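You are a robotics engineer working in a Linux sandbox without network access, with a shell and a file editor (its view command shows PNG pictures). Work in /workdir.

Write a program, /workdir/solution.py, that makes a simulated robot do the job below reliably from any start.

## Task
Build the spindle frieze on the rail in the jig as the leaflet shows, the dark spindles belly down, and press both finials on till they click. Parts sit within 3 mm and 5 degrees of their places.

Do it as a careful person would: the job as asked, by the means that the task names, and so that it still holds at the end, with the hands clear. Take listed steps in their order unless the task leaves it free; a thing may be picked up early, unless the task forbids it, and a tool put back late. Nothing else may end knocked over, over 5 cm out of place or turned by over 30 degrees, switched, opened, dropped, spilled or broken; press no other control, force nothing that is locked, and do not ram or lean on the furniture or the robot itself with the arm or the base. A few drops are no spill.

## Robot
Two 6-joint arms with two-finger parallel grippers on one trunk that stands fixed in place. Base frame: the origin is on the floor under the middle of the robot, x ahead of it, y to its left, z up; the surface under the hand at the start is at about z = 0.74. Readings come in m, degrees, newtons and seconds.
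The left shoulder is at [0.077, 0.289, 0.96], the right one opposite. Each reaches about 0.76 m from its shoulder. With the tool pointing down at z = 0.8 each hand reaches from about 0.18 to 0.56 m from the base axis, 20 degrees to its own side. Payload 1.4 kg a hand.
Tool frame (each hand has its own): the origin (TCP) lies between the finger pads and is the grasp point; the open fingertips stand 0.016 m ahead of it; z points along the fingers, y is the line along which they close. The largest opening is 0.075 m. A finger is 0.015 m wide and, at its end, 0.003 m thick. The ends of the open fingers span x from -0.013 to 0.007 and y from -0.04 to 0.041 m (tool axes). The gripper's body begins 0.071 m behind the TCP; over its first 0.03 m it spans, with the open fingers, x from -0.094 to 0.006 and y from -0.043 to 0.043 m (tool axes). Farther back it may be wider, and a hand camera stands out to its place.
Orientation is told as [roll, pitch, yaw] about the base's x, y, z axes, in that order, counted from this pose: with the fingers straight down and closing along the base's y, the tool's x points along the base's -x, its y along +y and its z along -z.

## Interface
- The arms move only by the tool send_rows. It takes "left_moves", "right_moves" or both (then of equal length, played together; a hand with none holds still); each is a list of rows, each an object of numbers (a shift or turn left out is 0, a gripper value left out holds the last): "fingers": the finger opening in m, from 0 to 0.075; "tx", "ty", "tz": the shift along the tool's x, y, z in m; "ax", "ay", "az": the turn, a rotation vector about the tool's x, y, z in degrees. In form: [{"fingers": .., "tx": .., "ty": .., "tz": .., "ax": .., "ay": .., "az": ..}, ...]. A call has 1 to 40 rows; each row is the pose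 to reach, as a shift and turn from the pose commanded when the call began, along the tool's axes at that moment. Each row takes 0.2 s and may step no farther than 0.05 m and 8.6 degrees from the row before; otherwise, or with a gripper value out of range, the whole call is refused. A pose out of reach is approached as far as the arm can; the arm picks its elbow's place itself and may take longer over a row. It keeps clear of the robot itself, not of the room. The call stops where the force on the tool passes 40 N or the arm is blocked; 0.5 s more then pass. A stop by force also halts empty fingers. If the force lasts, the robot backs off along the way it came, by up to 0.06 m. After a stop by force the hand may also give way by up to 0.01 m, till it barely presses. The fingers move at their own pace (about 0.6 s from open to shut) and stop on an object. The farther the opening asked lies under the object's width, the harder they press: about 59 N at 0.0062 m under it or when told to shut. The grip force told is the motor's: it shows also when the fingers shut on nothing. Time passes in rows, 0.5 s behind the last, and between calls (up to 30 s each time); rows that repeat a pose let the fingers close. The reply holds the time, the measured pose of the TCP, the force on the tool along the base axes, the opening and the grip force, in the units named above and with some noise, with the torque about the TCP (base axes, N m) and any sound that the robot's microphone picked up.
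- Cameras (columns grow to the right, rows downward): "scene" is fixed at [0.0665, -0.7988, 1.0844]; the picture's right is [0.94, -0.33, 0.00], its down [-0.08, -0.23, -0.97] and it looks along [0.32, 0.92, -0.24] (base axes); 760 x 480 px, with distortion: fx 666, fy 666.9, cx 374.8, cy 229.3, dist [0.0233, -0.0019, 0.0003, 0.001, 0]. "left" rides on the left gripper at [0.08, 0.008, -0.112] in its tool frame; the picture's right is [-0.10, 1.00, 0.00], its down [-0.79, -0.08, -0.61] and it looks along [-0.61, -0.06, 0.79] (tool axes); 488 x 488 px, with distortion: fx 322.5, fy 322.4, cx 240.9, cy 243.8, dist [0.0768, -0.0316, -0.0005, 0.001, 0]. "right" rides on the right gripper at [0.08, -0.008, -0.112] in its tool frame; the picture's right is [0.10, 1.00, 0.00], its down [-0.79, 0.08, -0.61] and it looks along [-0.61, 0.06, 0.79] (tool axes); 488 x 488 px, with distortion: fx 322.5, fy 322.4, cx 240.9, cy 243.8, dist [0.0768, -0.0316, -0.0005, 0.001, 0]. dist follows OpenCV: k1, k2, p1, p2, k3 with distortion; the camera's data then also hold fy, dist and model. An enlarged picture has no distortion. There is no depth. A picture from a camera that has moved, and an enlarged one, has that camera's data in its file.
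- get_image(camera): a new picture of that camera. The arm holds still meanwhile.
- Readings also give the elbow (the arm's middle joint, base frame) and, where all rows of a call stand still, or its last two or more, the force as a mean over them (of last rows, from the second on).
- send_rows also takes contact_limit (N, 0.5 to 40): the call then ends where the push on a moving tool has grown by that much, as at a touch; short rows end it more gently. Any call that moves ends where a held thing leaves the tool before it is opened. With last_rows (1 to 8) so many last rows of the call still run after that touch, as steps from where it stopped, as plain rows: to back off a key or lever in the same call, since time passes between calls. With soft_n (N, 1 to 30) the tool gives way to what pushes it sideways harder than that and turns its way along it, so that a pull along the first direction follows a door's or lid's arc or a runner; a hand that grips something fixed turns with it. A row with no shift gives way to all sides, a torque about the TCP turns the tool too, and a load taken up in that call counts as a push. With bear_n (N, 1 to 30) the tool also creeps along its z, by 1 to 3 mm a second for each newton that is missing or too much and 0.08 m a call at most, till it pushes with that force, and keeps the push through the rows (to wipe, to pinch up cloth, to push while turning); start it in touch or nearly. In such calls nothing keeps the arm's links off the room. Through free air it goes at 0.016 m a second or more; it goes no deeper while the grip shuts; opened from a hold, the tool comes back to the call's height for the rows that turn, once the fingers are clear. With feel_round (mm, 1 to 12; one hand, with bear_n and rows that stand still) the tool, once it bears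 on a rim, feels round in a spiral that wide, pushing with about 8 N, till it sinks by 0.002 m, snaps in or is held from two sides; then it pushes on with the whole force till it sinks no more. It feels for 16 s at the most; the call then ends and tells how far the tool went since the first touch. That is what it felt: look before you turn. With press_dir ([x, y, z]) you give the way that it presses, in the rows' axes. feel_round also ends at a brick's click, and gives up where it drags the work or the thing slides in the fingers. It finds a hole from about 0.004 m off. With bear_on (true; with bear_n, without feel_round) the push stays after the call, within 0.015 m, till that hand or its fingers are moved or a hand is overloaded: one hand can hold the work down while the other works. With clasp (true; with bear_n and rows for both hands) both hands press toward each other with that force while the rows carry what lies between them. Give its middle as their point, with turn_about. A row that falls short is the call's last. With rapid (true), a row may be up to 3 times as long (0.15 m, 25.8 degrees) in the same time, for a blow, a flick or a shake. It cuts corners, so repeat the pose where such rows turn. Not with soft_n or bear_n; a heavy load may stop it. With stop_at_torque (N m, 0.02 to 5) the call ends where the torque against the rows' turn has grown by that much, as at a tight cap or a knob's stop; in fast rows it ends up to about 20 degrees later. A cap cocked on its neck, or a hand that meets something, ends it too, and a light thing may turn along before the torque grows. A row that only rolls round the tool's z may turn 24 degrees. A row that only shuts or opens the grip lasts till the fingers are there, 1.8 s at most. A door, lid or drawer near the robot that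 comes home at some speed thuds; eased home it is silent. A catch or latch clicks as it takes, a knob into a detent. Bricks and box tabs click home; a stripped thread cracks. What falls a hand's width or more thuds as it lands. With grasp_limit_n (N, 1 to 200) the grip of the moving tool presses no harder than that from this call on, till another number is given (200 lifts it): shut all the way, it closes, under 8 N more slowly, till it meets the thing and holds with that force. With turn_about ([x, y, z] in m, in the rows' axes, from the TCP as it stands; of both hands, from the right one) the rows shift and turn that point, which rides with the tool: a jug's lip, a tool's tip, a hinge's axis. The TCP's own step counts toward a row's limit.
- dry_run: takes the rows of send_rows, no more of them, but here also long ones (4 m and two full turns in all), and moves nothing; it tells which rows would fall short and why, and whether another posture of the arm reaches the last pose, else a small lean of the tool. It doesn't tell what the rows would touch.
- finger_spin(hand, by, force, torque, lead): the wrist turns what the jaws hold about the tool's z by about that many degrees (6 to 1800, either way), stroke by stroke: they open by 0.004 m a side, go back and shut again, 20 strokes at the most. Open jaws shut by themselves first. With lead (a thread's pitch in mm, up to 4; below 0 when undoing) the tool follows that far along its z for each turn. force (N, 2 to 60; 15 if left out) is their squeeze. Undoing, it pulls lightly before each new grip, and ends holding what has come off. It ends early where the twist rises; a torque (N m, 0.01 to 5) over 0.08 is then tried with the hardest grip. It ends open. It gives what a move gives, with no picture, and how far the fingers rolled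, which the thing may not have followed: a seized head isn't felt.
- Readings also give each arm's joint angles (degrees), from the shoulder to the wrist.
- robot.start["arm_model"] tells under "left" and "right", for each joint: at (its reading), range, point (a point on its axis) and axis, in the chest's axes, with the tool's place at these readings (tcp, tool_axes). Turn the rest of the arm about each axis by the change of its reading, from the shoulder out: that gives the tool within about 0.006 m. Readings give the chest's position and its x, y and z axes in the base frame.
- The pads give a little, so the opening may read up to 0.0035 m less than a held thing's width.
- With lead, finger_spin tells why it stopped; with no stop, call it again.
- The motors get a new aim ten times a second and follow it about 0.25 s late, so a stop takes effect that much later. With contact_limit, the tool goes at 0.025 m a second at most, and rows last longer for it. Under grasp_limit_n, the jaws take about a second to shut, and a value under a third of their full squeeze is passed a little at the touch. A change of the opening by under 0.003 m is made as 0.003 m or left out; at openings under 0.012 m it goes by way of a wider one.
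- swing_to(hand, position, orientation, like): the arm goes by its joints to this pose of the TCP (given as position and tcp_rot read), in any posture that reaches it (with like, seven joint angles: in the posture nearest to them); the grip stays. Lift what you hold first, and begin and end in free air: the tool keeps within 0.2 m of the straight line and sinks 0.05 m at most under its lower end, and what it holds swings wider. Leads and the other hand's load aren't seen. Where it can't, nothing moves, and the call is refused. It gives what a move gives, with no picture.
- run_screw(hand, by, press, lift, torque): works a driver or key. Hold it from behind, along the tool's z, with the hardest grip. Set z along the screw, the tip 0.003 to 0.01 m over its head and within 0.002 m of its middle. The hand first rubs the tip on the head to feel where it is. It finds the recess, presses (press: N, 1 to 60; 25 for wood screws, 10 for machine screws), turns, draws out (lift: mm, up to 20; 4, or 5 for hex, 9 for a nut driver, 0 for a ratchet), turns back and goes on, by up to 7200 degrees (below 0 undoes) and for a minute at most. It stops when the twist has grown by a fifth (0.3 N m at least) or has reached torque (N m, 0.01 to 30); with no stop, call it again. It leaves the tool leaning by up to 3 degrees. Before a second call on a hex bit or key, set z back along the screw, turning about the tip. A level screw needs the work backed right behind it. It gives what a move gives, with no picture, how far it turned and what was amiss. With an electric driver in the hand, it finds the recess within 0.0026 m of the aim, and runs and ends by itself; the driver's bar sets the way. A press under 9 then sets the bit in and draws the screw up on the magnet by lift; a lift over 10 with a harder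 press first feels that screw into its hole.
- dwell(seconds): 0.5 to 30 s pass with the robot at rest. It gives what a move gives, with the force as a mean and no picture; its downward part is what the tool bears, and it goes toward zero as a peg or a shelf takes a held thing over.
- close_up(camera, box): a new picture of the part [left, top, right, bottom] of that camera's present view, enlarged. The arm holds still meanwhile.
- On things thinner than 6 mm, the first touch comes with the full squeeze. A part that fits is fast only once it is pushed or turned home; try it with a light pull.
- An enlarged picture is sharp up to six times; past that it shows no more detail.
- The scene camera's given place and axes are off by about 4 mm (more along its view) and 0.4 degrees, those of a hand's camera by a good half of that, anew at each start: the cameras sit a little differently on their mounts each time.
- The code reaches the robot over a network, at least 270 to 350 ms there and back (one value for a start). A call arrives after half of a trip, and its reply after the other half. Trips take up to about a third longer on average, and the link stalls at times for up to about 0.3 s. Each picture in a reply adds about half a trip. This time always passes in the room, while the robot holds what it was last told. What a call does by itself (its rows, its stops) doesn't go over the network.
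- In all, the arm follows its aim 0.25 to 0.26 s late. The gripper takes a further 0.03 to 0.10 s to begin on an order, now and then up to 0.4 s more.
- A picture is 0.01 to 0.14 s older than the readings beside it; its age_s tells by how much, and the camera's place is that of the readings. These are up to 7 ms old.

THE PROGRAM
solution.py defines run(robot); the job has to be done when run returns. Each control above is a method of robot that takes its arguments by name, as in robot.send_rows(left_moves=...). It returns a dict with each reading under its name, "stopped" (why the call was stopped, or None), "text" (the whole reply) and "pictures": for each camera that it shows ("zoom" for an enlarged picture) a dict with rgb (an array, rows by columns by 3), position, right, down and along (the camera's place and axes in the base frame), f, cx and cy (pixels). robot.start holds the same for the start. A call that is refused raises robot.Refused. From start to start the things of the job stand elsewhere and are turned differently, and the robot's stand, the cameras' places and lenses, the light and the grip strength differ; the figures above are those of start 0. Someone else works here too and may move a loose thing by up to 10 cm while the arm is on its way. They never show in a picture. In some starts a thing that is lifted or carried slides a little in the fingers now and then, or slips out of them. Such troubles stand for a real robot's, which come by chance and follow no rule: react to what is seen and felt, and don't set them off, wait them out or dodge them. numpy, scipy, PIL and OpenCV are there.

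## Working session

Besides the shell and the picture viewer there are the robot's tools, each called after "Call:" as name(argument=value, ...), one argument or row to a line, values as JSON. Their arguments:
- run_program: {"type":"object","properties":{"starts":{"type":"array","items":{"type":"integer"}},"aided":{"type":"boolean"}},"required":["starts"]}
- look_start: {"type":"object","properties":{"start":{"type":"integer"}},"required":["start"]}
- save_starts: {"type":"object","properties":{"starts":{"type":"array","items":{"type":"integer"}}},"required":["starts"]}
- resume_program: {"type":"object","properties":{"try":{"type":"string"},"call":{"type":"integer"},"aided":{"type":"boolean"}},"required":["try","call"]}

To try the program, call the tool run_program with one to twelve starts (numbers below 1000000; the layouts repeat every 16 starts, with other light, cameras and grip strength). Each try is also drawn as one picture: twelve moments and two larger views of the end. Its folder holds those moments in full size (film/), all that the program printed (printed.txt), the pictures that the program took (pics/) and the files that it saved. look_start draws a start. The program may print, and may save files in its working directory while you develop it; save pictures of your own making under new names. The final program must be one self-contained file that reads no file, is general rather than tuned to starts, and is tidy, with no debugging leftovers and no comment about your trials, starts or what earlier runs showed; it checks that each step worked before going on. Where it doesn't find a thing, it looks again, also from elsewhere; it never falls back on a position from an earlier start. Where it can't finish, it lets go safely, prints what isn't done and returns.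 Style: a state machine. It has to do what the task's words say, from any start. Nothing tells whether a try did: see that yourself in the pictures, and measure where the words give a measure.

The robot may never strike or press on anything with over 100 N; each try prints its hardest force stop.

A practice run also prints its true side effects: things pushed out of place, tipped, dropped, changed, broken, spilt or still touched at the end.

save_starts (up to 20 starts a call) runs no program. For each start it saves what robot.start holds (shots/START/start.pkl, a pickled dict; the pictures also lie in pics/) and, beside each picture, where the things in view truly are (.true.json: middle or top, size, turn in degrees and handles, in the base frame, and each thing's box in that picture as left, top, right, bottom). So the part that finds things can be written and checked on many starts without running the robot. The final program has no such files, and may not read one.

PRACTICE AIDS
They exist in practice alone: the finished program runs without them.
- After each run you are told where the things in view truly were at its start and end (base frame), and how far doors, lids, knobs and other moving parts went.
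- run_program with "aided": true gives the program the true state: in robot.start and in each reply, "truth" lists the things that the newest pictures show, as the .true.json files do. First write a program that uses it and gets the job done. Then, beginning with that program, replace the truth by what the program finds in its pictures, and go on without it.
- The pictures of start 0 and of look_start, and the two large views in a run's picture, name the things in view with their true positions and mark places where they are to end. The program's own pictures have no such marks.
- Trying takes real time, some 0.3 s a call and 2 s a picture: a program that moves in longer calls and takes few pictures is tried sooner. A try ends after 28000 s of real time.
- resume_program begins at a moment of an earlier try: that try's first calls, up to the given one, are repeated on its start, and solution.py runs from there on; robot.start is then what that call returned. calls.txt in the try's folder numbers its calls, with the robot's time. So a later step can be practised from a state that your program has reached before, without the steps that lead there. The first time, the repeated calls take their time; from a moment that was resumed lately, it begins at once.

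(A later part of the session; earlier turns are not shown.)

```bash
cd /workdir && cat src/c_vision.py src/d_arm.py
```

```text
# ---------------------------------------------------------------- pictures

class View:
    """One picture, its lens, and the pose T of its camera (x right, y down, z along)."""

    def __init__(self, picture):
        self.rgb = np.asarray(picture["rgb"], np.float32)[..., :3]
        self.height, self.width = self.rgb.shape[:2]
        self.f = np.array([picture["f"], picture.get("fy", picture["f"])], float)
        self.centre = np.array([picture["cx"], picture["cy"]], float)
        self.dist = np.array(picture.get("dist", np.zeros(5)), float)
        axes = np.c_[picture["right"], picture["down"], picture["along"]]
        self.read = pose(picture["position"], Rotation.from_matrix(axes).as_matrix())
        self.T = self.read.copy()
        self.blocked = np.zeros((self.height, self.width), np.uint8)

    def lens(self, local):
        depth = np.maximum(local[:, 2], 1e-3)
        x, y = local[:, 0] / depth, local[:, 1] / depth
        k1, k2, p1, p2, k3 = self.dist
        r2 = np.minimum(x * x + y * y, 1.6)
        s = 1 + r2 * (k1 + r2 * (k2 + r2 * k3))
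        bent = np.c_[x * s + 2 * p1 * x * y + p2 * (r2 + 2 * x * x), y * s + p1 * (r2 + 2 * y * y) + 2 * p2 * x * y]
        return self.centre + self.f * bent

    def pixels(self, points):
        return self.lens(apply(inverse(self.T), np.atleast_2d(points)))

    def block(self, local, margin):
        """Marks the outline of points (camera frame) as showing the robot itself."""
        local = local[local[:, 2] > 5 * MM]
        if len(local) >= 3:
            hull = cv2.convexHull(np.clip(self.lens(local), -4000, 4000).astype(np.int32))
            cv2.fillConvexPoly(self.blocked, hull, 1)
            cv2.polylines(self.blocked, [hull], True, 1, int(2 * margin) + 1)

    def shows(self, uv, border=4):
        u, v = np.round(np.clip(uv, -1, 5000)).astype(int).T
        inside = (u >= border) & (v >= border) & (u < self.width - border) & (v < self.height - border)
        return inside & (self.blocked[np.clip(v, 0, self.height - 1), np.clip(u, 0, self.width - 1)] == 0)

    def sample(self, image, uv):
        flat = uv.reshape(-1, 2).astype(np.float32)
        flat = np.vstack([flat, np.zeros((-len(flat) % 256, 2), np.float32)]).reshape(-1, 256, 2)
        values = cv2.remap(image, flat, None, cv2.INTER_LINEAR, borderMode=cv2.BORDER_REPLICATE)
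        return values.reshape(-1, *image.shape[2:])[:uv.size // 2].reshape(uv.shape[:-1] + image.shape[2:])


def first_hit(bodies, eye, rays):
    """For each ray: its parameter at the first hit, the body's index (-1: none) and the surface."""
    t, who, surface = np.full(len(rays), np.inf), np.full(len(rays), -1), np.zeros(len(rays), int)
    for k, body in enumerate(bodies):
        depth, face = body.hit(eye, rays)
        nearer = depth < t
        t, who, surface = np.minimum(t, depth), np.where(nearer, k, who), np.where(nearer, face, surface)
    return t, who, surface


PLAIN, ON_GREEN, HOLE = range(3)


class Edges:
    """The edges of some bodies that a view should show, as short pieces.

    A piece is the rim of a dark hole, wood against the green table, or a plain
    step in colour.  Its normal points out of the hole or toward the green.
    """

    def __init__(self, view, bodies, wanted, spacing=4.0):
        self.view, self.bodies = view, bodies
        eye, found = view.T[:3, 3], []
        for k, body in enumerate(bodies):
            if body in wanted:
                P, S, hole = body.outline(eye)
                uv = view.pixels(P)
                length = np.linalg.norm(view.pixels(P + S) - uv, axis=1) * view.shows(uv)
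                keep = np.diff(np.floor(np.cumsum(length * np.where(hole, 2, 1)) / spacing), prepend=0) > 0
                found.append((P[keep], S[keep], hole[keep], np.full(keep.sum(), k)))
        P, S, hole, owner = (np.concatenate(column) for column in zip(*found))
        distance = np.linalg.norm(P - eye, axis=1)
        across = unit(np.cross(P - eye, S))
        pixel = across * (distance / view.f[0])[:, None]
        rays = (P - eye)[None] + np.array([-3, -1.2, 0, 1.2, 3])[:, None, None] * pixel[None]
        t, who, surface = (a.reshape(5, -1) for a in first_hit(bodies, eye, rays.reshape(-1, 3)))
        face = who * 1024 + surface
        ahead = (1 - t) * distance
        hidden = (ahead[2] > 2.5 * MM) | ((ahead > 4 * MM) & (who != owner)).any(axis=0)
        is_edge = (face[1] != face[3]) | (np.abs(np.minimum(t[1], 9) - np.minimum(t[3], 9)) * distance > 6 * MM)
        own = (who[1] == owner) | (who[3] == owner)
        table = np.isin(who, [k for k, body in enumerate(bodies) if body.name == "table"])
        keep = ~hidden & own & (is_edge | hole)
        flip = np.where(table[1] & ~hole, -1.0, 1.0)[:, None]
        self.kind = np.where(hole, HOLE, np.where(table[1] | table[3], ON_GREEN, PLAIN))[keep]
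        self.crowded = ((face[0] != face[1]) | (face[3] != face[4]))[keep]
        self.outer = ((who[1] != who[3]) | hole)[keep]
        self.owner = owner[keep]
        self.local = np.zeros((keep.sum(), 3, 3))
        triple = np.stack([P, P + unit(S) * 0.2 * MM, P + flip * across * 0.2 * MM], axis=1)[keep]
        for k in np.unique(self.owner):
            self.local[self.owner == k] = apply(inverse(bodies[k].T), triple[self.owner == k])

    def __len__(self):
        return len(self.owner)

    def of(self, body):
        return self.owner == self.bodies.index(body)

    def project(self):
        triple = np.zeros_like(self.local)
        for k in np.unique(self.owner):
            triple[self.owner == k] = apply(self.bodies[k].T, self.local[self.owner == k])
        self.points = triple[:, 0]
        self.uv = self.view.pixels(self.points)
        self.tangent = unit(self.view.pixels(triple[:, 1]) - self.uv)
        normal = self.tangent[:, ::-1] * [1, -1]
        self.normal = normal * np.sign(np.sum(normal * (self.view.pixels(triple[:, 2]) - self.uv), axis=1))[:, None]

    def jacobian(self, mover):
        """How the pieces' pixels (n x 2) change with a twist of the camera or of one body."""
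        G = np.stack([self.view.pixels(self.points + e * 1e-5) - self.uv for e in np.eye(3)], axis=2) / 1e-5
        J = np.concatenate([G, np.cross((self.points - mover.T[:3, 3])[:, None], G)], axis=2)
        return -J if mover is self.view else J * self.of(mover)[:, None, None]

    def response(self, slope):
        """Strength of each piece's kind of edge, from the colour's slope along its normal."""
        kind = self.kind.reshape(-1, *[1] * (slope.ndim - 2))
        red, green, blue = np.moveaxis(slope, -1, 0)
        plain = np.sqrt((red + green + blue) ** 2 / 9 + 0.7 * (red - green) ** 2 + 0.3 * (green - blue) ** 2)
        return np.where(kind == ON_GREEN, green - red, np.where(kind == HOLE, (red + green + blue) / 3, plain))

    def measure(self, reach):
        """Offset along the normal to the best edge near each piece, and how clear that edge is (0 to 1)."""
        if not hasattr(self.view, "smooth"):
            self.view.smooth = cv2.GaussianBlur(self.view.rgb, (0, 0), 0.6)
        n = int(4 * reach) + 5
        offsets = np.arange(-n, n + 1) * 0.5
        uv = (self.uv[:, None, None] + offsets[None, :, None, None] * self.normal[:, None, None]
              + np.array([-1.3, 0, 1.3])[None, None, :, None] * self.tangent[:, None, None])
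        colour = self.view.sample(self.view.smooth, uv).mean(axis=2)
        strength = self.response((colour[:, 4:] + colour[:, 3:-1] - colour[:, 1:-3] - colour[:, :-4]) / 3)
        left, mid, right = strength[:, :-2], strength[:, 1:-1], strength[:, 2:]
        offsets = offsets[3:-3]
        score = np.where((mid >= left) & (mid > right), mid, 0) * np.exp(-0.5 * (offsets / reach) ** 2)
        row, best = np.arange(len(self)), score.argmax(axis=1)
        left, mid, right = left[row, best], mid[row, best], right[row, best]
        offset = offsets[best] + 0.25 * (right - left) / np.maximum(2 * mid - left - right, 1e-6)
        clear = np.clip((mid - 1.2) / 3.0, 0, 1) * (score[row, best] > 0)
        return np.clip(offset, -n, n), clear

    def support(self, holes_only=False):
        """Share of the outer edges that the picture shows where they should be, and their count."""
        chosen = self.kind == HOLE if holes_only else self.outer
        if not chosen.any():
            return 0.0, 0
        self.project()
        offset, clear = self.measure(1.0)
        return float(np.mean(((np.abs(offset) < 1.2) & (clear > 0.3))[chosen])), int(chosen.sum())


def search(edges, mover, cov, rng, count=2500):
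    """Moves the camera or a body to the best match of edges anywhere within its covariance."""
    edges.project()
    view, J = edges.view, edges.jacobian(mover) @ np.linalg.cholesky(cov)
    Jn = np.einsum("ni,nij->nj", edges.normal, J)
    leverage = np.einsum("ni,ij,nj->n", Jn, np.linalg.inv(Jn.T @ Jn / 400 + np.eye(6)), Jn)
    weight = np.sqrt(leverage) * np.where(edges.kind == PLAIN, 0.5, 1.0) * np.where(edges.outer, 1.0, 0.5)
    pick = rng.choice(len(edges), 350, p=weight / weight.sum())
    uv, normal, J, Jn, kind = edges.uv[pick], edges.normal[pick], J[pick], Jn[pick], edges.kind[pick]
    metric, axes = np.linalg.eigh(Jn.T @ Jn / len(pick))
    size = np.sqrt(metric.sum())
    tries = np.vstack([np.zeros(6), 1.25 * rng.standard_normal((count if size > 3 else count // 5, 6))])
    blur = float(np.clip(size / 4, 1.2, 4.0))
    while True:
        smooth = cv2.GaussianBlur(view.rgb, (0, 0), blur)
        channels = cv2.merge([smooth[..., 1] - smooth[..., 0], smooth.mean(axis=2)])
        slopes = cv2.merge([cv2.Sobel(channels, cv2.CV_32F, *d, scale=blur / 8) for d in ((1, 0), (0, 1))])
        slopes[view.blocked > 0] = 0
        at = uv + (J.reshape(-1, 6) @ tries.T).T.reshape(len(tries), -1, 2)
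        g = view.sample(slopes, at)
        green = g[..., 0] * normal[:, 0] + g[..., 2] * normal[:, 1]
        light = g[..., 1] * normal[:, 0] + g[..., 3] * normal[:, 1]
        match = np.where(kind == ON_GREEN, green / 12, np.where(kind == HOLE, light, np.hypot(light, green)) / 8)
        score = np.tanh(match).mean(axis=1) - 0.002 * np.sum(tries ** 2, axis=1)
        elite = tries[np.argsort(-score)[:24]]
        if blur <= 1.0:
            break
        step = np.minimum(0.6, 0.6 * blur / np.sqrt(np.maximum(metric, 1e-9)))
        tries = np.vstack([elite, np.repeat(elite, 20, axis=0) + (rng.standard_normal((480, 6)) * step) @ axes.T])
        blur *= 0.8
    mover.T = moved(mover.T, np.linalg.cholesky(cov) @ elite[0])


def refine(edges, mover, mean, cov, reaches):
    """Robust least squares on the edges; returns the information that they hold on the mover's twist."""
    prior, information = np.linalg.inv(cov), np.zeros((6, 6))
    for reach in reaches:
        edges.project()
        offset, clear = edges.measure(reach)
        J = np.einsum("ni,nij->nj", edges.normal, edges.jacobian(mover))
        trust = clear * np.where(edges.crowded, 0.3, 1.0) * np.where(edges.outer, 1.0, 0.5)
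        trust /= 0.45 ** 2 * max(1.0, np.sqrt(trust.sum() / 40))
        pull, step = prior @ twist_between(mover.T, mean), np.zeros(6)
        for _ in range(5):
            weight = trust / (1 + ((offset - J @ step) / (0.5 * reach)) ** 2) ** 2
            information = J.T @ (J * weight[:, None])
            step = np.linalg.solve(information + prior, J.T @ (weight * offset) + pull)
        mover.T = moved(mover.T, step)
    return information


def fit(view, bodies, wanted, mover, cov, rng, wide=True):
    """Fits the pose of the camera or of one body to the edges of the wanted bodies.

    Returns the edges at the fitted pose and the information that they gave.
    """
    mean, information = mover.T.copy(), np.zeros((6, 6))
    for stage in range(3):
        edges = Edges(view, bodies, wanted)
        if len(edges) < 12:
            break
        if stage == 0 and wide:
            search(edges, mover, cov, rng)
        else:
            information = refine(edges, mover, mean, cov, (2.5, 2.0, 1.5) if stage < 2 else (1.5, 1.0, 1.0))
    return edges, information



CELL = 2.5 * MM
FLOOR_PLAN = np.stack(np.meshgrid(np.arange(0.12, 0.78, CELL), np.arange(-0.55, 0.55, CELL), indexing="ij"), axis=-1)


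def laid_flat(view, height, known):
    """The picture as a plan at one height: 1 for wood, -1 for green, 0 where unseen or a known body is."""
    points = np.c_[FLOOR_PLAN.reshape(-1, 2), np.full(FLOOR_PLAN.size // 2, height)]
    uv = view.pixels(points)
    seen = view.shows(uv)
    seen[seen] = first_hit(known, view.T[:3, 3], points[seen] - view.T[:3, 3])[1] < 0
    red, green, _ = view.sample(cv2.GaussianBlur(view.rgb, (0, 0), 1.0), np.clip(uv, -9, 999)).T
    return (seen * np.tanh((red - green) / (red + green + 10) / 0.06)).reshape(FLOOR_PLAN.shape[:2]).astype(np.float32)


def spot(plan, shapes, yaws):
    """Where, and turned how, the shapes match a plan best: (score, pose) for each yaw, the best first."""
    half = int(max(length(apply(shape.T, shape.skin)[:, :2]).max() for shape in shapes) / CELL) + 7
    cells = np.mgrid[-half:half + 1, -half:half + 1].reshape(2, -1).T * CELL
    upright = first_hit(shapes, 50 * UP, np.c_[cells, np.full(len(cells), -50)])[1] >= 0
    upright = upright.reshape(2 * half + 1, -1).astype(np.float32)
    found = []
    for yaw in yaws:
        inside = cv2.warpAffine(upright, cv2.getRotationMatrix2D((half, half), yaw / DEG, 1), upright.shape)
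        around = cv2.dilate(inside, np.ones((11, 11))) - inside
        score = cv2.filter2D(plan, -1, inside / inside.sum() - around / around.sum(), borderType=cv2.BORDER_CONSTANT)
        best = np.unravel_index(score.argmax(), score.shape)
        found.append((float(score[best]), pose((*FLOOR_PLAN[best], TABLE_HEIGHT), turn(yaw * UP))))
    return sorted(found, key=lambda match: -match[0])


# ---------------------------------------------------------------- arms (sizes in mm, tool frame)

JOINTS = [0, 1, 3, 4, 5, 6]
STIFFNESS = np.array([80, 80, 80, 10, 10, 10])      # of the joints, in N m per radian
WIDE_OPEN = 0.075
PAD = 5                     # how far ahead of the TCP the pads take hold
# Sections of a finger: z, its two ends in x, its thickness.
FINGER = np.array([(16, -5, 7.5, 2.5), (0, -19, 7.5, 5), (-12, -27, 7.5, 7), (-27, -52, 7.5, 14),
                   (-42, -97, 7.5, 22), (-70, -97, 7.5, 24.5)])
# The outline that a finger shows to its camera: x, y outward from the pad, z.
FINGER_OUTLINE = np.array([(7.5, 13.4, -28), (7.5, 7, -12.6), (7.5, 2.2, 13.9), (7.5, 0, 14), (-3.9, 0, 15.8),
                           (-18.3, 0, -0.8), (-30.3, 0, -20)])
WRIST = [Box(106, 88, -84, -58, x=-44), Box(60, 60, -200, -84, x=-44), Box(70, 64, -200, -132, x=-102),
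         Box(90, 12, -125, -110, x=30), Box(30, 44, -132, -101, x=89)]


def finger_points(opening, sections=FINGER):
    """Points on the faces of both fingers, one set for each."""
    levels = np.concatenate([np.linspace(a, b, 3)[1:] for a, b in zip(sections[:-1], sections[1:])] + [sections[:1]])
    one = np.array([(x, opening / 2 / MM + y, z) for z, back, front, thick in levels
                    for x in np.linspace(back, front, int((front - back) / 14) + 2) for y in (0, thick)]) * MM
    return one, one * [1, -1, 1]


class Chain:
    """An arm's joints: the tool's pose for given angles, and the angles for a given pose."""

    def __init__(self, model, chest):
        self.rest = np.radians(model["at"])[JOINTS]
        self.limits = np.radians(model["range"])[JOINTS]
        self.limits[2, 0] = 20 * DEG            # the elbow is straight a little below this
        self.points = apply(chest, np.array(model["point"])[JOINTS])
        self.axes = unit(np.array(model["axis"])[JOINTS]) @ chest[:3, :3].T
        self.tool = chest @ pose(model["tcp"], turn(turn_vector(np.transpose(model["tool_axes"]))))

    def forward(self, angles):
        T, axes, points = np.tile(np.eye(4), (len(angles), 1, 1)), [], []
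        for axis, point, angle in zip(self.axes, self.points, (angles - self.rest).T):
            axes.append(T[:, :3, :3] @ axis)
            points.append(T[:, :3, :3] @ point + T[:, :3, 3])
            R = turn(np.outer(angle, axis))
            T = T @ pose(point - R @ point, R)
        T = T @ self.tool
        return T, np.concatenate([np.cross(axes, T[:, :3, 3] - points), axes], axis=2).transpose(1, 2, 0)

    def bearing(self, points):
        return np.arctan2(points[..., 1] - self.points[0, 1], points[..., 0] - self.points[0, 0])

    def solve(self, targets, angles=None, rounds=10):
        """Angles for each pose, and the least room that they leave to the joints' ends (-1: no solution)."""
        if angles is None:
            angles = np.tile(np.radians([0, 25, 90, 45, 90, 0]), (len(targets), 1))
            angles[:, 0] = self.bearing(targets[:, :3, 3]) * self.axes[0, 2]
        weights = np.array([1, 1, 1, 0.15, 0.15, 0.15])
        for _ in range(rounds):
            T, J = self.forward(angles)
            miss, J = twist_between(T, targets) * weights, J * weights[:, None]
            step = np.linalg.solve(J.transpose(0, 2, 1) @ J + 2e-5 * np.eye(6), (miss[:, None] @ J)[:, 0, :, None])[..., 0]
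            angles = np.clip(angles + step / np.maximum(1, np.abs(step).max(axis=1) / 0.6)[:, None], *self.limits.T)
        room = np.minimum(angles - self.limits[:, 0], self.limits[:, 1] - angles) * [1, 1, 0.25, 1, 1, 0.5]
        return angles, np.where(length(miss) < 0.5 * MM, room.min(axis=1), -1.0)


class Arm:
    """One arm with its gripper and camera.

    A Kalman filter learns from the pictures how far the true tool lies from its reading.
    Its state holds the joints' offsets, the base's and the tool's own misplacement, the
    sag under gravity, the joints' play, and a remainder that fades as the arm moves on.
    """

    PLAY, REMAINDER = slice(24, 30), slice(30, 36)
    PRIOR = np.r_[np.radians([0.4, 0.5, 0.5, 1.3, 1.0, 2.8]), np.array([6, 6, 3]) * MM, np.radians([0.2, 0.3, 1.0]),
                  np.ones(3) * 1.2 * MM, np.ones(3) * 0.3 * DEG, np.radians([0.1, 0.6, 1.0, 2.0, 1.5, 0.1]),
                  np.radians([0.14, 0.06, 0.06, 0.06, 0.08, 0.08]), np.ones(3) * 0.6 * MM, np.ones(3) * 0.12 * DEG]

    def __init__(self, robot, side):
        start = robot.start
        self.robot, self.side, self.sign = robot, side, 1 if side == "left" else -1
        self.chain = Chain(start["arm_model"][side], pose(start["chest position"], np.transpose(start["chest axes"])))
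        self.errors, self.doubt = np.zeros(36), np.diag(self.PRIOR ** 2)
        self.errors[[10, 19, 21, 22]] = np.radians([-1.0, 1.3, 3.0, 1.5])
        self.angles, self.clicked = self.chain.rest, False
        self.note(start)
        self.commanded = self.read
        self.mount_as_read = inverse(self.read) @ View(start["pictures"][side]).read
        self.mount, self.calibrated = self.mount_as_read.copy(), False
        self.load = self.hold = None            # the part in the fingers and its pose in the tool frame

    def note(self, reply):
        self.reply = reply
        self.clicked |= any(word in str(reply.get("heard")) for word in ("snap", "click"))
        axes = Rotation.from_euler("xyz", reply[self.side + "_tcp_rot"], degrees=True).as_matrix()
        self.read = pose(reply[self.side + "_position"], axes @ np.diag([-1.0, 1.0, -1.0]))
        self.opening = reply[self.side + "_grip_width"]
        self.force = np.array(reply[self.side + "_force"])
        angles = np.radians(reply[self.side + "_joint angles"])[JOINTS]
        travel, self.angles = np.abs(angles - self.angles), angles
        kept = np.ones(36)
        kept[self.PLAY] = np.exp(-(travel / (2 * DEG)) ** 2)
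        kept[self.REMAINDER] = 0.98 * np.exp(-travel.sum() / (80 * DEG))
        fresh = 1 - kept ** 2
        fresh[self.PLAY] = 1
        self.errors = self.errors * kept
        self.doubt = self.doubt * np.outer(kept, kept) + np.diag(fresh * self.PRIOR ** 2)

    def effects(self, angles):
        """The tool's twist for a unit of each error, at each set of angles."""
        T, J = self.chain.forward(angles)
        own = np.zeros_like(J)
        own[:, :3, :3] = own[:, 3:, 3:] = T[:, :3, :3]
        lever = -(carried_over(-0.1 * T[:, :3, 2]) @ J)[:, 2:3]
        return np.concatenate([J, carried_over(T[:, :3, 3] - self.chain.points[0]), own, J * lever, J,
                               np.broadcast_to(np.eye(6), J.shape)], axis=2)

    def tool(self):
        return moved(self.read, self.effects(self.angles[None])[0] @ self.errors)

    def reach(self, targets):
        """The readings at which the true tool has these poses, and the joints' room there."""
        angles, _ = self.chain.solve(targets)
        for _ in range(2):
            readings = moved(targets, -self.effects(angles) @ self.errors)
            angles, room = self.chain.solve(readings, angles, 3)
        return readings, room

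    def camera_effects(self):
        return carried_over(self.read[:3, :3] @ self.mount[:3, 3]) @ self.effects(self.angles[None])[0]

    def camera_doubt(self):
        H = self.camera_effects()
        return H @ self.doubt @ H.T

    def learn(self, view, information, cov):
        """Takes in a camera pose that was fitted, from the predicted pose with the covariance cov."""
        H, offset = self.camera_effects(), twist_between(self.tool() @ self.mount, view.T)
        gain = self.doubt @ H.T @ np.linalg.inv(np.eye(6) + information @ H @ self.doubt @ H.T)
        self.errors = self.errors + gain @ (information + np.linalg.inv(cov)) @ offset
        doubt = self.doubt - gain @ information @ H @ self.doubt
        self.doubt = (doubt + doubt.T) / 2

    def picture(self):
        view = View(self.robot.get_image(camera=self.side)["pictures"][self.side])
        self.read = view.read @ inverse(self.mount_as_read)
        if not self.calibrated:
            self.calibrate(view)
        view.T = self.tool() @ self.mount
        back, margin = inverse(self.mount), 3 if self.calibrated else 14
        for k in range(len(FINGER) - 1):
            for points in finger_points(self.opening, FINGER[k:k + 2]):
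                view.block(apply(back, points), margin)
        view.block(apply(back, WRIST[0].skin), margin + 6)
        return view

    def calibrate(self, view):
        """Finds where the camera sits on its mount from the outlines of the fingers."""
        corners = (FINGER_OUTLINE + [0, self.opening / 2 / MM, 0]) * MM
        sides = [line_points(a, b) for flip in (1, -1)
                 for a, b in zip(corners[:-1] * [1, flip, 1], corners[1:] * [1, flip, 1]) if length(a - b) > 0]
        points, steps = (np.concatenate([side[k][::2] for side in sides]) for k in (0, 1))
        back = inverse(self.mount_as_read)
        normal = unit(view.lens(apply(back, points + steps)) - view.lens(apply(back, points)))[:, ::-1] * [1, -1]
        best, grid = np.zeros(3), np.mgrid[-6:7, -6:7, -6:7].reshape(3, -1).T * MM
        for step, blur in ((1.0, 1.8), (0.3, 0.9), (0.08, 0.8)):
            smooth, tries = cv2.GaussianBlur(view.rgb, (0, 0), blur), best + grid * step
            uv = view.lens(apply(back, (points + tries[:, None]).reshape(-1, 3))).reshape(len(tries), -1, 2)
            contrast = length(view.sample(smooth, uv + normal * blur) - view.sample(smooth, uv - normal * blur))
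            score = np.tanh(contrast / 20).mean(axis=1)
            best = tries[score.argmax()]
        if score.max() > 0.7:
            self.mount, self.calibrated = shifted(self.mount_as_read, -best), True

    def skin(self, opening=None):
        """Points on the hand and on what it holds, with the room that each needs round it."""
        fingers = np.concatenate(finger_points(self.opening if opening is None else opening))
        points = np.concatenate([fingers] + [solid.skin for solid in WRIST])
        room = np.interp(-points[:, 2], [-10 * MM, 50 * MM], [2 * MM, 8 * MM])
        if self.load is not None and opening is None:
            points = np.concatenate([points, apply(self.hold, self.load.skin)])
            room = np.r_[room, np.zeros(len(self.load.skin))]
        return points, room

    def play(self, path, fingers=None, **limits):
        """Commands these readings, one row each."""
        for first in range(0, len(path), 40):
            poses = inverse(self.commanded) @ np.array(path[first:first + 40])
            rows = [dict(zip(("tx", "ty", "tz", "ax", "ay", "az"), map(float, row)))
                    for row in np.c_[poses[:, :3, 3], turn_vector(poses[:, :3, :3]) / DEG]]
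            if fingers is not None:
                rows[0]["fingers"] = float(fingers)
            self.note(self.robot.send_rows(**{self.side + "_moves": rows}, **limits))
            self.commanded = path[first + len(rows) - 1]
            if self.reply["stopped"] or any("out of reach" in key for key in self.reply):
                self.commanded = self.read
                break
        if self.load is not None:
            self.load.T = self.tool() @ self.hold

    def path_to(self, readings, step):
        """Rows that ease from the last command through the readings and rest at each."""
        path = [self.commanded]
        for reading in readings:
            twist = twist_between(path[-1], reading)
            count = int(max(length(twist[:3]) / step, length(twist[3:]) / (5 * DEG))) + 1
            shares = np.arange(1, count + 1) / count
            path += [*glide(path[-1], reading, shares + 0.4 * shares * (1 - shares) * (2 * shares - 1)), reading, reading]
        return path[1:]

    def send(self, targets, step=0.03, fingers=None, **limits):
        """Moves the true tool through poses in straight lines."""
        self.play(self.path_to(self.reach(np.array(targets))[0], step), fingers, **limits)
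        if not limits:                          # a lasting gap to the reading is an error in the reckoned command
            gap = twist_between(self.commanded, self.read)
            self.commanded = moved(self.commanded, gap * np.clip(length(gap[:3]) / 0.014, 0.2, 0.7))

    def set_fingers(self, opening):
        self.play([self.commanded] * 3, opening)

    def bear_down(self, rest, depth):
        """Commands the tool deeper, allowing for the way the soft joints give, and keeps it over the reading rest."""
        J = self.chain.forward(self.angles[None])[1][0]
        give = J @ (J[2] / STIFFNESS)
        drift = twist_between(self.read, rest) * [1, 1, 0, 1, 1, 1]
        self.play(self.path_to([moved(self.commanded, 0.7 * drift - depth * give / give[2])], 0.003))

    def ease_off(self):
        self.play(self.path_to([self.read], 0.01))
```

```bash
cd /workdir && cat src/e_plan.py src/f_bench.py
```

```text
# ---------------------------------------------------------------- planning

HOVER = 12 * MM             # a part is carried off and brought in this far clear of its seat
STAND_OFF = 45 * MM         # the fingers come in, and leave, over this length along their own line
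TILTS = np.radians(np.arange(0, 80, 5))


class Kind:
    """How a kind of part is gripped and put in (mm).

    Its width between the pads; the spots to hold it by, as height and distance toward the
    hand; how many turns about its upright leave it the same; how deep it goes into its seat;
    the points that have to meet the seat; and how far it stands proud until it is pressed.
    A part with several depths meets something at each of them, the deepest first.
    """

    def __init__(self, width, spots, turns, depths, tips, proud=0, heading=0):
        self.depths = np.array(depths) * MM
        self.width, self.depth, self.proud, self.round = width * MM, self.depths[0], proud * MM, turns > 4
        self.opening, self.tips = self.width + 17 * MM, np.array(tips) * MM
        self.spins = spun(np.arange(turns) * 2 * np.pi / turns)
        height, back = np.repeat(spots, len(TILTS), axis=0).T
        self.tilts = np.tile(TILTS, len(spots))
        grips = pose(np.c_[-back, 0 * back, height] * MM, pointing(self.tilts, 0)) @ place(0, 0, -PAD)
        self.grips = self.spins @ (spun(heading * DEG) @ grips)[:, None]       # by (spot, tilt) and spin
        tilt = self.tilts / DEG
        self.costs = (0.5 * np.abs(tilt - 15) + np.maximum(tilt - 30, 0) * (height + 20) / 100
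                      + 0.2 * np.abs(height[0] - height) + 0.3 * np.abs(back))

    def nearest_spin(self, T, like):
        """The pose T, turned as the part's shape allows to match another pose best."""
        turning = T[:3, :3].T @ like[:3, :3]
        angle = np.arctan2(turning[1, 0] - turning[0, 1], turning[0, 0] + turning[1, 1])
        share = 2 * np.pi / len(self.spins)
        return T @ spun(angle if self.round else share * np.round(angle / share))

    def misfit(self, part, T):
        """How far a part is from the pose T: sideways and upward at its worst tip, and its lean."""
        T = self.nearest_spin(T, part.T)
        off = apply(part.T, self.tips) - apply(T, self.tips)
        return length(off[:, :2]).max(), off[np.abs(off[:, 2]).argmax(), 2], length(twist_between(part.T, T)[3:])


SPINDLE = Kind(19, [(87, 0)], 24, [11], [(0, 0, -11)])
KINDS = {"ball spindle": SPINDLE, "vase spindle": SPINDLE,
         "post": Kind(28, [(80, 0), (68, 0), (55, 0)], 4, [13], [(7, 7, -11), (-7, -7, -11)]),
         "finial": Kind(25, [(15, 0), (18, 0)], 24, [12], [(0, 0, 0)], proud=2),
         "top rail": Kind(36, [(14, 0), (17, 0), (15, 15), (15, 30), (15, 45), (15, -30)], 2, [34, 22],
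                          [(0, MORTISE, 0), (0, -MORTISE, 0)], heading=90)}


def clearance(poses, skin, obstacles, horizon=25 * MM):
    """The least room to spare round the skin, for each obstacle and each pose."""
    points, room = skin
    world = (points @ poses[:, :3, :3].transpose(0, 2, 1) + poses[:, None, :3, 3]).reshape(-1, 3)
    return np.array([(body.distance(world, horizon).reshape(len(poses), -1) - room).min(axis=1) for body in obstacles])


def pose_cost(arm, stages, skin, obstacles, least_room=2.5 * DEG, least_spare=0.0):
    """Cost of bringing the hand to each pose of the first stage and on through the others (inf: can't)."""
    first = stages[0]
    heading = np.arctan2(-first[:, 0, 1], first[:, 1, 1]) - arm.chain.bearing(first[:, :3, 3])
    cost = 0.08 * np.abs(np.angle(np.exp(1j * heading))) / DEG
    cost[cost > 10] = np.inf
    room, spare = np.full(len(first), np.inf), np.full(len(first), np.inf)
    for poses in stages:
        live = np.isfinite(cost) & (room > least_room) & (spare > least_spare)
        if live.any():
            room[live] = np.minimum(room[live], arm.reach(poses[live])[1])
            live &= room > least_room
        if live.any():
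            spare[live] = np.minimum(spare[live], clearance(poses[live], skin, obstacles).min(axis=0))
    cost += 2 * np.maximum(6 - room / DEG, 0) + 3 * np.maximum(2 - spare / MM, 0)
    return np.where((room > least_room) & (spare > least_spare), cost, np.inf)


def grip_stages(tools, kind):
    return [tools, shifted(tools, (kind.depth + HOVER) * UP), tools @ pose(-STAND_OFF * UP)]


def best_grips(arm, part, T, obstacles):
    """For each (height, tilt): the cheapest tool pose to grip the part where it has the pose T, and its cost."""
    kind = KINDS[part.name]
    tools = T @ kind.grips
    cost = pose_cost(arm, grip_stages(tools.reshape(-1, 4, 4), kind), arm.skin(kind.opening),
                     obstacles + [make(part.name, T)]).reshape(tools.shape[:2])
    return tools[np.arange(len(tools)), cost.argmin(axis=1)], cost.min(axis=1)


def route(arm, goal, obstacles, rng, opening=None):
    """Poses to pass through on a free way to the goal; None if no way is found."""
    start, skin = arm.tool(), arm.skin(opening)
    ends = np.array([start, goal])
    end_spare, end_room = clearance(ends, skin, obstacles), arm.reach(ends)[1]
    ways = [ends]
    for size in np.linspace(0.3, 1.6, 240):
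        twists = size * rng.normal([-0.03, 0, 0.05, 0, -0.1, 0], [0.04, 0.04, 0.05, 0, 0.15, 0], (2, 6))
        vias = moved(ends, twists)[rng.permutation([True, rng.random() < 0.6])]
        ways.append(np.array([start, *vias, goal]))
    steps = [length(twist_between(way[:-1], way[1:]) * [1, 1, 1, 0.15, 0.15, 0.15]) for way in ways]
    for k in np.argsort([legs.sum() + 0.03 * len(legs) for legs in steps]):
        way = ways[k]
        path = np.concatenate([glide(A, B, np.linspace(0, 1, int(size / 0.012) + 2))
                               for A, B, size in zip(way[:-1], way[1:], steps[k])])
        growth = 0.15 * np.maximum(length(path[:, None, :3, 3] - ends[:, :3, 3]) - 0.03, 0)
        needed = np.minimum(12 * MM, (end_spare[:, None] - 1.5 * MM + growth).min(axis=2))
        if (clearance(path, skin, obstacles) >= needed).all() and arm.reach(path)[1].min() >= min(DEG, *end_room):
            return list(way[1:])
    return None


def viewpoint(arm, point, obstacles, distance=0.26, lean=10, side=0):
    """A tool pose whose camera has the point in the free part of its picture; None if there is none."""
    tilt, swing, far = (a.ravel() for a in np.meshgrid(TILTS[:13], np.radians(np.arange(-75, 76, 15)), [1, 1.2, 1.45]))
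    axes = pointing(tilt, arm.chain.bearing(point) + swing)
    rays = axes @ arm.mount[:3, :3] @ unit(np.array([0, -0.4, 1])) * (far * distance)[:, None]
    tools = pose(point - rays - axes @ arm.mount[:3, 3], axes)
    cost = pose_cost(arm, [tools, tools @ pose(15 * MM * UP)], arm.skin(), obstacles)
    cost += 0.4 * np.abs(tilt / DEG - lean) + 0.15 * np.abs(swing / DEG - side) + 30 * (far - 1)
    others = [body for body in obstacles if body.distance(point[None], 0.01)[0] > 5 * MM]
    cost += 30 * (first_hit(others, point, -rays)[0] < 1)
    return tools[cost.argmin()] if np.isfinite(cost.min()) else None


# ---------------------------------------------------------------- what is where

def keep_out(width, length_, z0, z1, x, y, T=None):
    return Body("keep out", [Box(width, length_, z0, z1, x, y)], T=T)


class Bench:
    """The bench as the robot knows it, and the ways of looking at it."""

    def __init__(self, arms, rng):
        self.arms, self.rng = arms, rng
        self.stand = Body("stand", [Box(270, 900, 500, 865, x=35)]
                          + [Box(130, 130, 865, 1150, x=55, y=y) for y in (300, -300)])
        self.T, self.fixed, self.zones = None, [], []
        self.parts, self.settled = [], []       # settled parts stand in a hole, so their place is exact

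    def set_frame(self, T):
        self.T = T
        self.fixed = [make(name, T) for name in ("table", "jig", "racks")]
        self.zones = [keep_out(800, 2000, -30, 0, 210, -660, T),
                      keep_out(100, 680, 0, 330, 50, 0, T @ place(72, 0, 0) @ pose(axes=turn([0, 33 * DEG, 0]))),
                      keep_out(600, 300, 0, 90, 100, -580, T), keep_out(600, 300, 0, 500, 100, 720, T)]

    def other(self, arm):
        return self.arms[1 - self.arms.index(arm)]

    def bodies(self, arm):
        """All that the arm's camera may see, the other hand included."""
        other = self.other(arm)
        width = other.opening / MM
        hand = Body("hand", WRIST + [Box(105, width + 48, -58, -25, x=-45), Box(50, width + 24, -25, 16, x=-17)],
                    T=other.tool())
        return self.fixed + self.parts + [self.stand, hand]

    def obstacles(self, arm, but=None):
        return [body for body in self.bodies(arm) + self.zones if body is not arm.load and body is not but]

    def look(self, arm, touching=False):
        """Takes a picture and places its camera by the fixed things in it."""
        view = arm.picture()
        view.arm = arm
        self.place_camera(view, touching)
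        return view

    def place_camera(self, view, touching=False, slack=0.0):
        arm = view.arm
        predicted, load = view.T.copy(), arm.load
        if load is not None:
            load.T = arm.tool() @ arm.hold
        cov = 2 * arm.camera_doubt() + (spread(4, 1) if touching else spread(0.5 + slack / MM, 0.1 + slack * 60))
        edges, information = fit(view, self.bodies(arm), self.fixed[1:] + self.settled, view, cov, self.rng)
        share, count = edges.support()
        view.placed = share > 0.6 and count >= 40
        if not view.placed:
            view.T = predicted
        elif not touching and not slack:
            arm.learn(view, information, cov)
        if load is not None:
            load.T = view.T @ inverse(arm.mount) @ arm.hold
        return view.placed

    def locate(self, view, part, cov):
        """Fits a part to a picture; returns how well it matches, from 0 to 1."""
        bodies = [body for body in self.bodies(view.arm) if body is not part] + [part]
        edges, _ = fit(view, bodies, [part], part, cov, self.rng)
        share, count = edges.support()
        holes, hole_count = edges.support(holes_only=True)
        if part.name == "top rail" and part not in self.parts:
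            share = min(share, holes + 0.2)
        return share * min(1.0, count / 24)

    def best_fit(self, view, part, options, least):
        """Fits a part from several starts, each a pose, a covariance and a bonus; keeps the best if it is good."""
        best, before = (least, part.T), part.T
        for part.T, cov, bonus in options:
            score = self.locate(view, part, cov)
            if score > least:
                best = max(best, (score + bonus, part.T), key=lambda match: match[0])
        part.T = best[1]
        return best[0] if part.T is not before else 0.0

    def follow_load(self, arm, eye, touching):
        """Looks with one arm's camera where the part in a hand truly is; returns whether that worked."""
        view, part = self.look(eye, touching), arm.load
        tool = view.T @ inverse(arm.mount) if eye is arm else arm.tool()
        lever = carried_over(part.T[:3, 3] - apply(tool, PAD * MM * UP))
        hand = spread(0.1, 0.05) if eye is arm else spread(1.5, 0.3)
        firm, swung = (lever @ (hand + spread([shift, 0.5, shift], [0.5, swing, 0.5], tool[:3, :3])) @ lever.T
                       for shift, swing in ((0.5, 0.6), (2, 5)))
        slid = shifted(part.T, -5 * MM * UP), swung + spread([0, 0, 7], 0), 0
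        seen = self.best_fit(view, part, [(part.T, firm, 0.03), slid], 0.55)
        arm.hold = inverse(tool) @ part.T
        return seen > 0 and view.placed

    def free(self, part):
        """Whether no other known part takes up the place of this one."""
        middle = apply(part.T, part.skin.mean(axis=0))[None]
        return all(other.distance(middle, 0.01)[0] > 4 * MM for other in self.parts if other is not part)

    def forget(self, part):
        self.parts = [other for other in self.parts if other is not part]
        self.settled = [other for other in self.settled if other is not part]

    def settle(self, part, T):
        self.forget(part)
        part.T = T
        self.parts.append(part)
        self.settled.append(part)

    def discover(self, view, name):
        """Looks in a picture for a loose part that isn't known yet, and returns it or None."""
        height = make(name).skin[:, 2].max()
        plan = laid_flat(view, TABLE_HEIGHT + 0.7 * height, self.bodies(view.arm)[1:])
        if name == "top rail":
            guesses = [T for _, T in spot(plan, [make(name)], np.radians(np.arange(-90, 90, 3)))[:2]]
            cov = spread([4, 12, 0.2], [0.1, 0.1, 1.5], guesses[0][:3, :3])
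        else:
            guesses = [T for _, T in spot(plan, [make(name)], [0])]
            guesses += [self.T @ place(x, -RACK_Y, RACK_TOP) for x in range(-135, 130, 14)]
            cov = spread([7, 8, 0.2], 0.1)
        part = make(name)
        options = [(T, cov, 0) for T in guesses if view.shows(view.pixels(T[:3, 3]))[0] and self.free(make(name, T))]
        if self.best_fit(view, part, options, 0.78) and self.free(part):
            self.parts.append(part)
            return part
        return None

    def find_frame(self, arm):
        """Finds the jig and the racks in a picture taken from where the arm is."""
        self.fixed = []
        view = arm.picture()
        view.arm = arm
        plan = laid_flat(view, TABLE_HEIGHT + 25 * MM, [self.stand])
        for _, T in spot(plan, [make("jig"), make("racks")], np.radians(np.arange(-20, 21, 2)))[:2]:
            self.set_frame(T)
            view.T = arm.tool() @ arm.mount
            if self.place_camera(view, slack=8 * MM):
                seen, read = view.T @ inverse(arm.mount), arm.tool()
                # The wrist's roll is read too coarsely to tell a small turn of the bench.
                yaw = turn_vector(T[:3, :3])[2] + twist_between(seen, read)[5]
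                yaw = np.sign(yaw) * max(abs(yaw) - 6 * DEG, 0.0)
                tool_on_bench = (inverse(T) @ seen)[:3, 3]
                origin = read[:3, 3] - turn(yaw * UP) @ tool_on_bench
                self.set_frame(pose((origin[0], origin[1], TABLE_HEIGHT), turn(yaw * UP)))
                view.T = arm.tool() @ arm.mount
                return self.place_camera(view)
        return False
```

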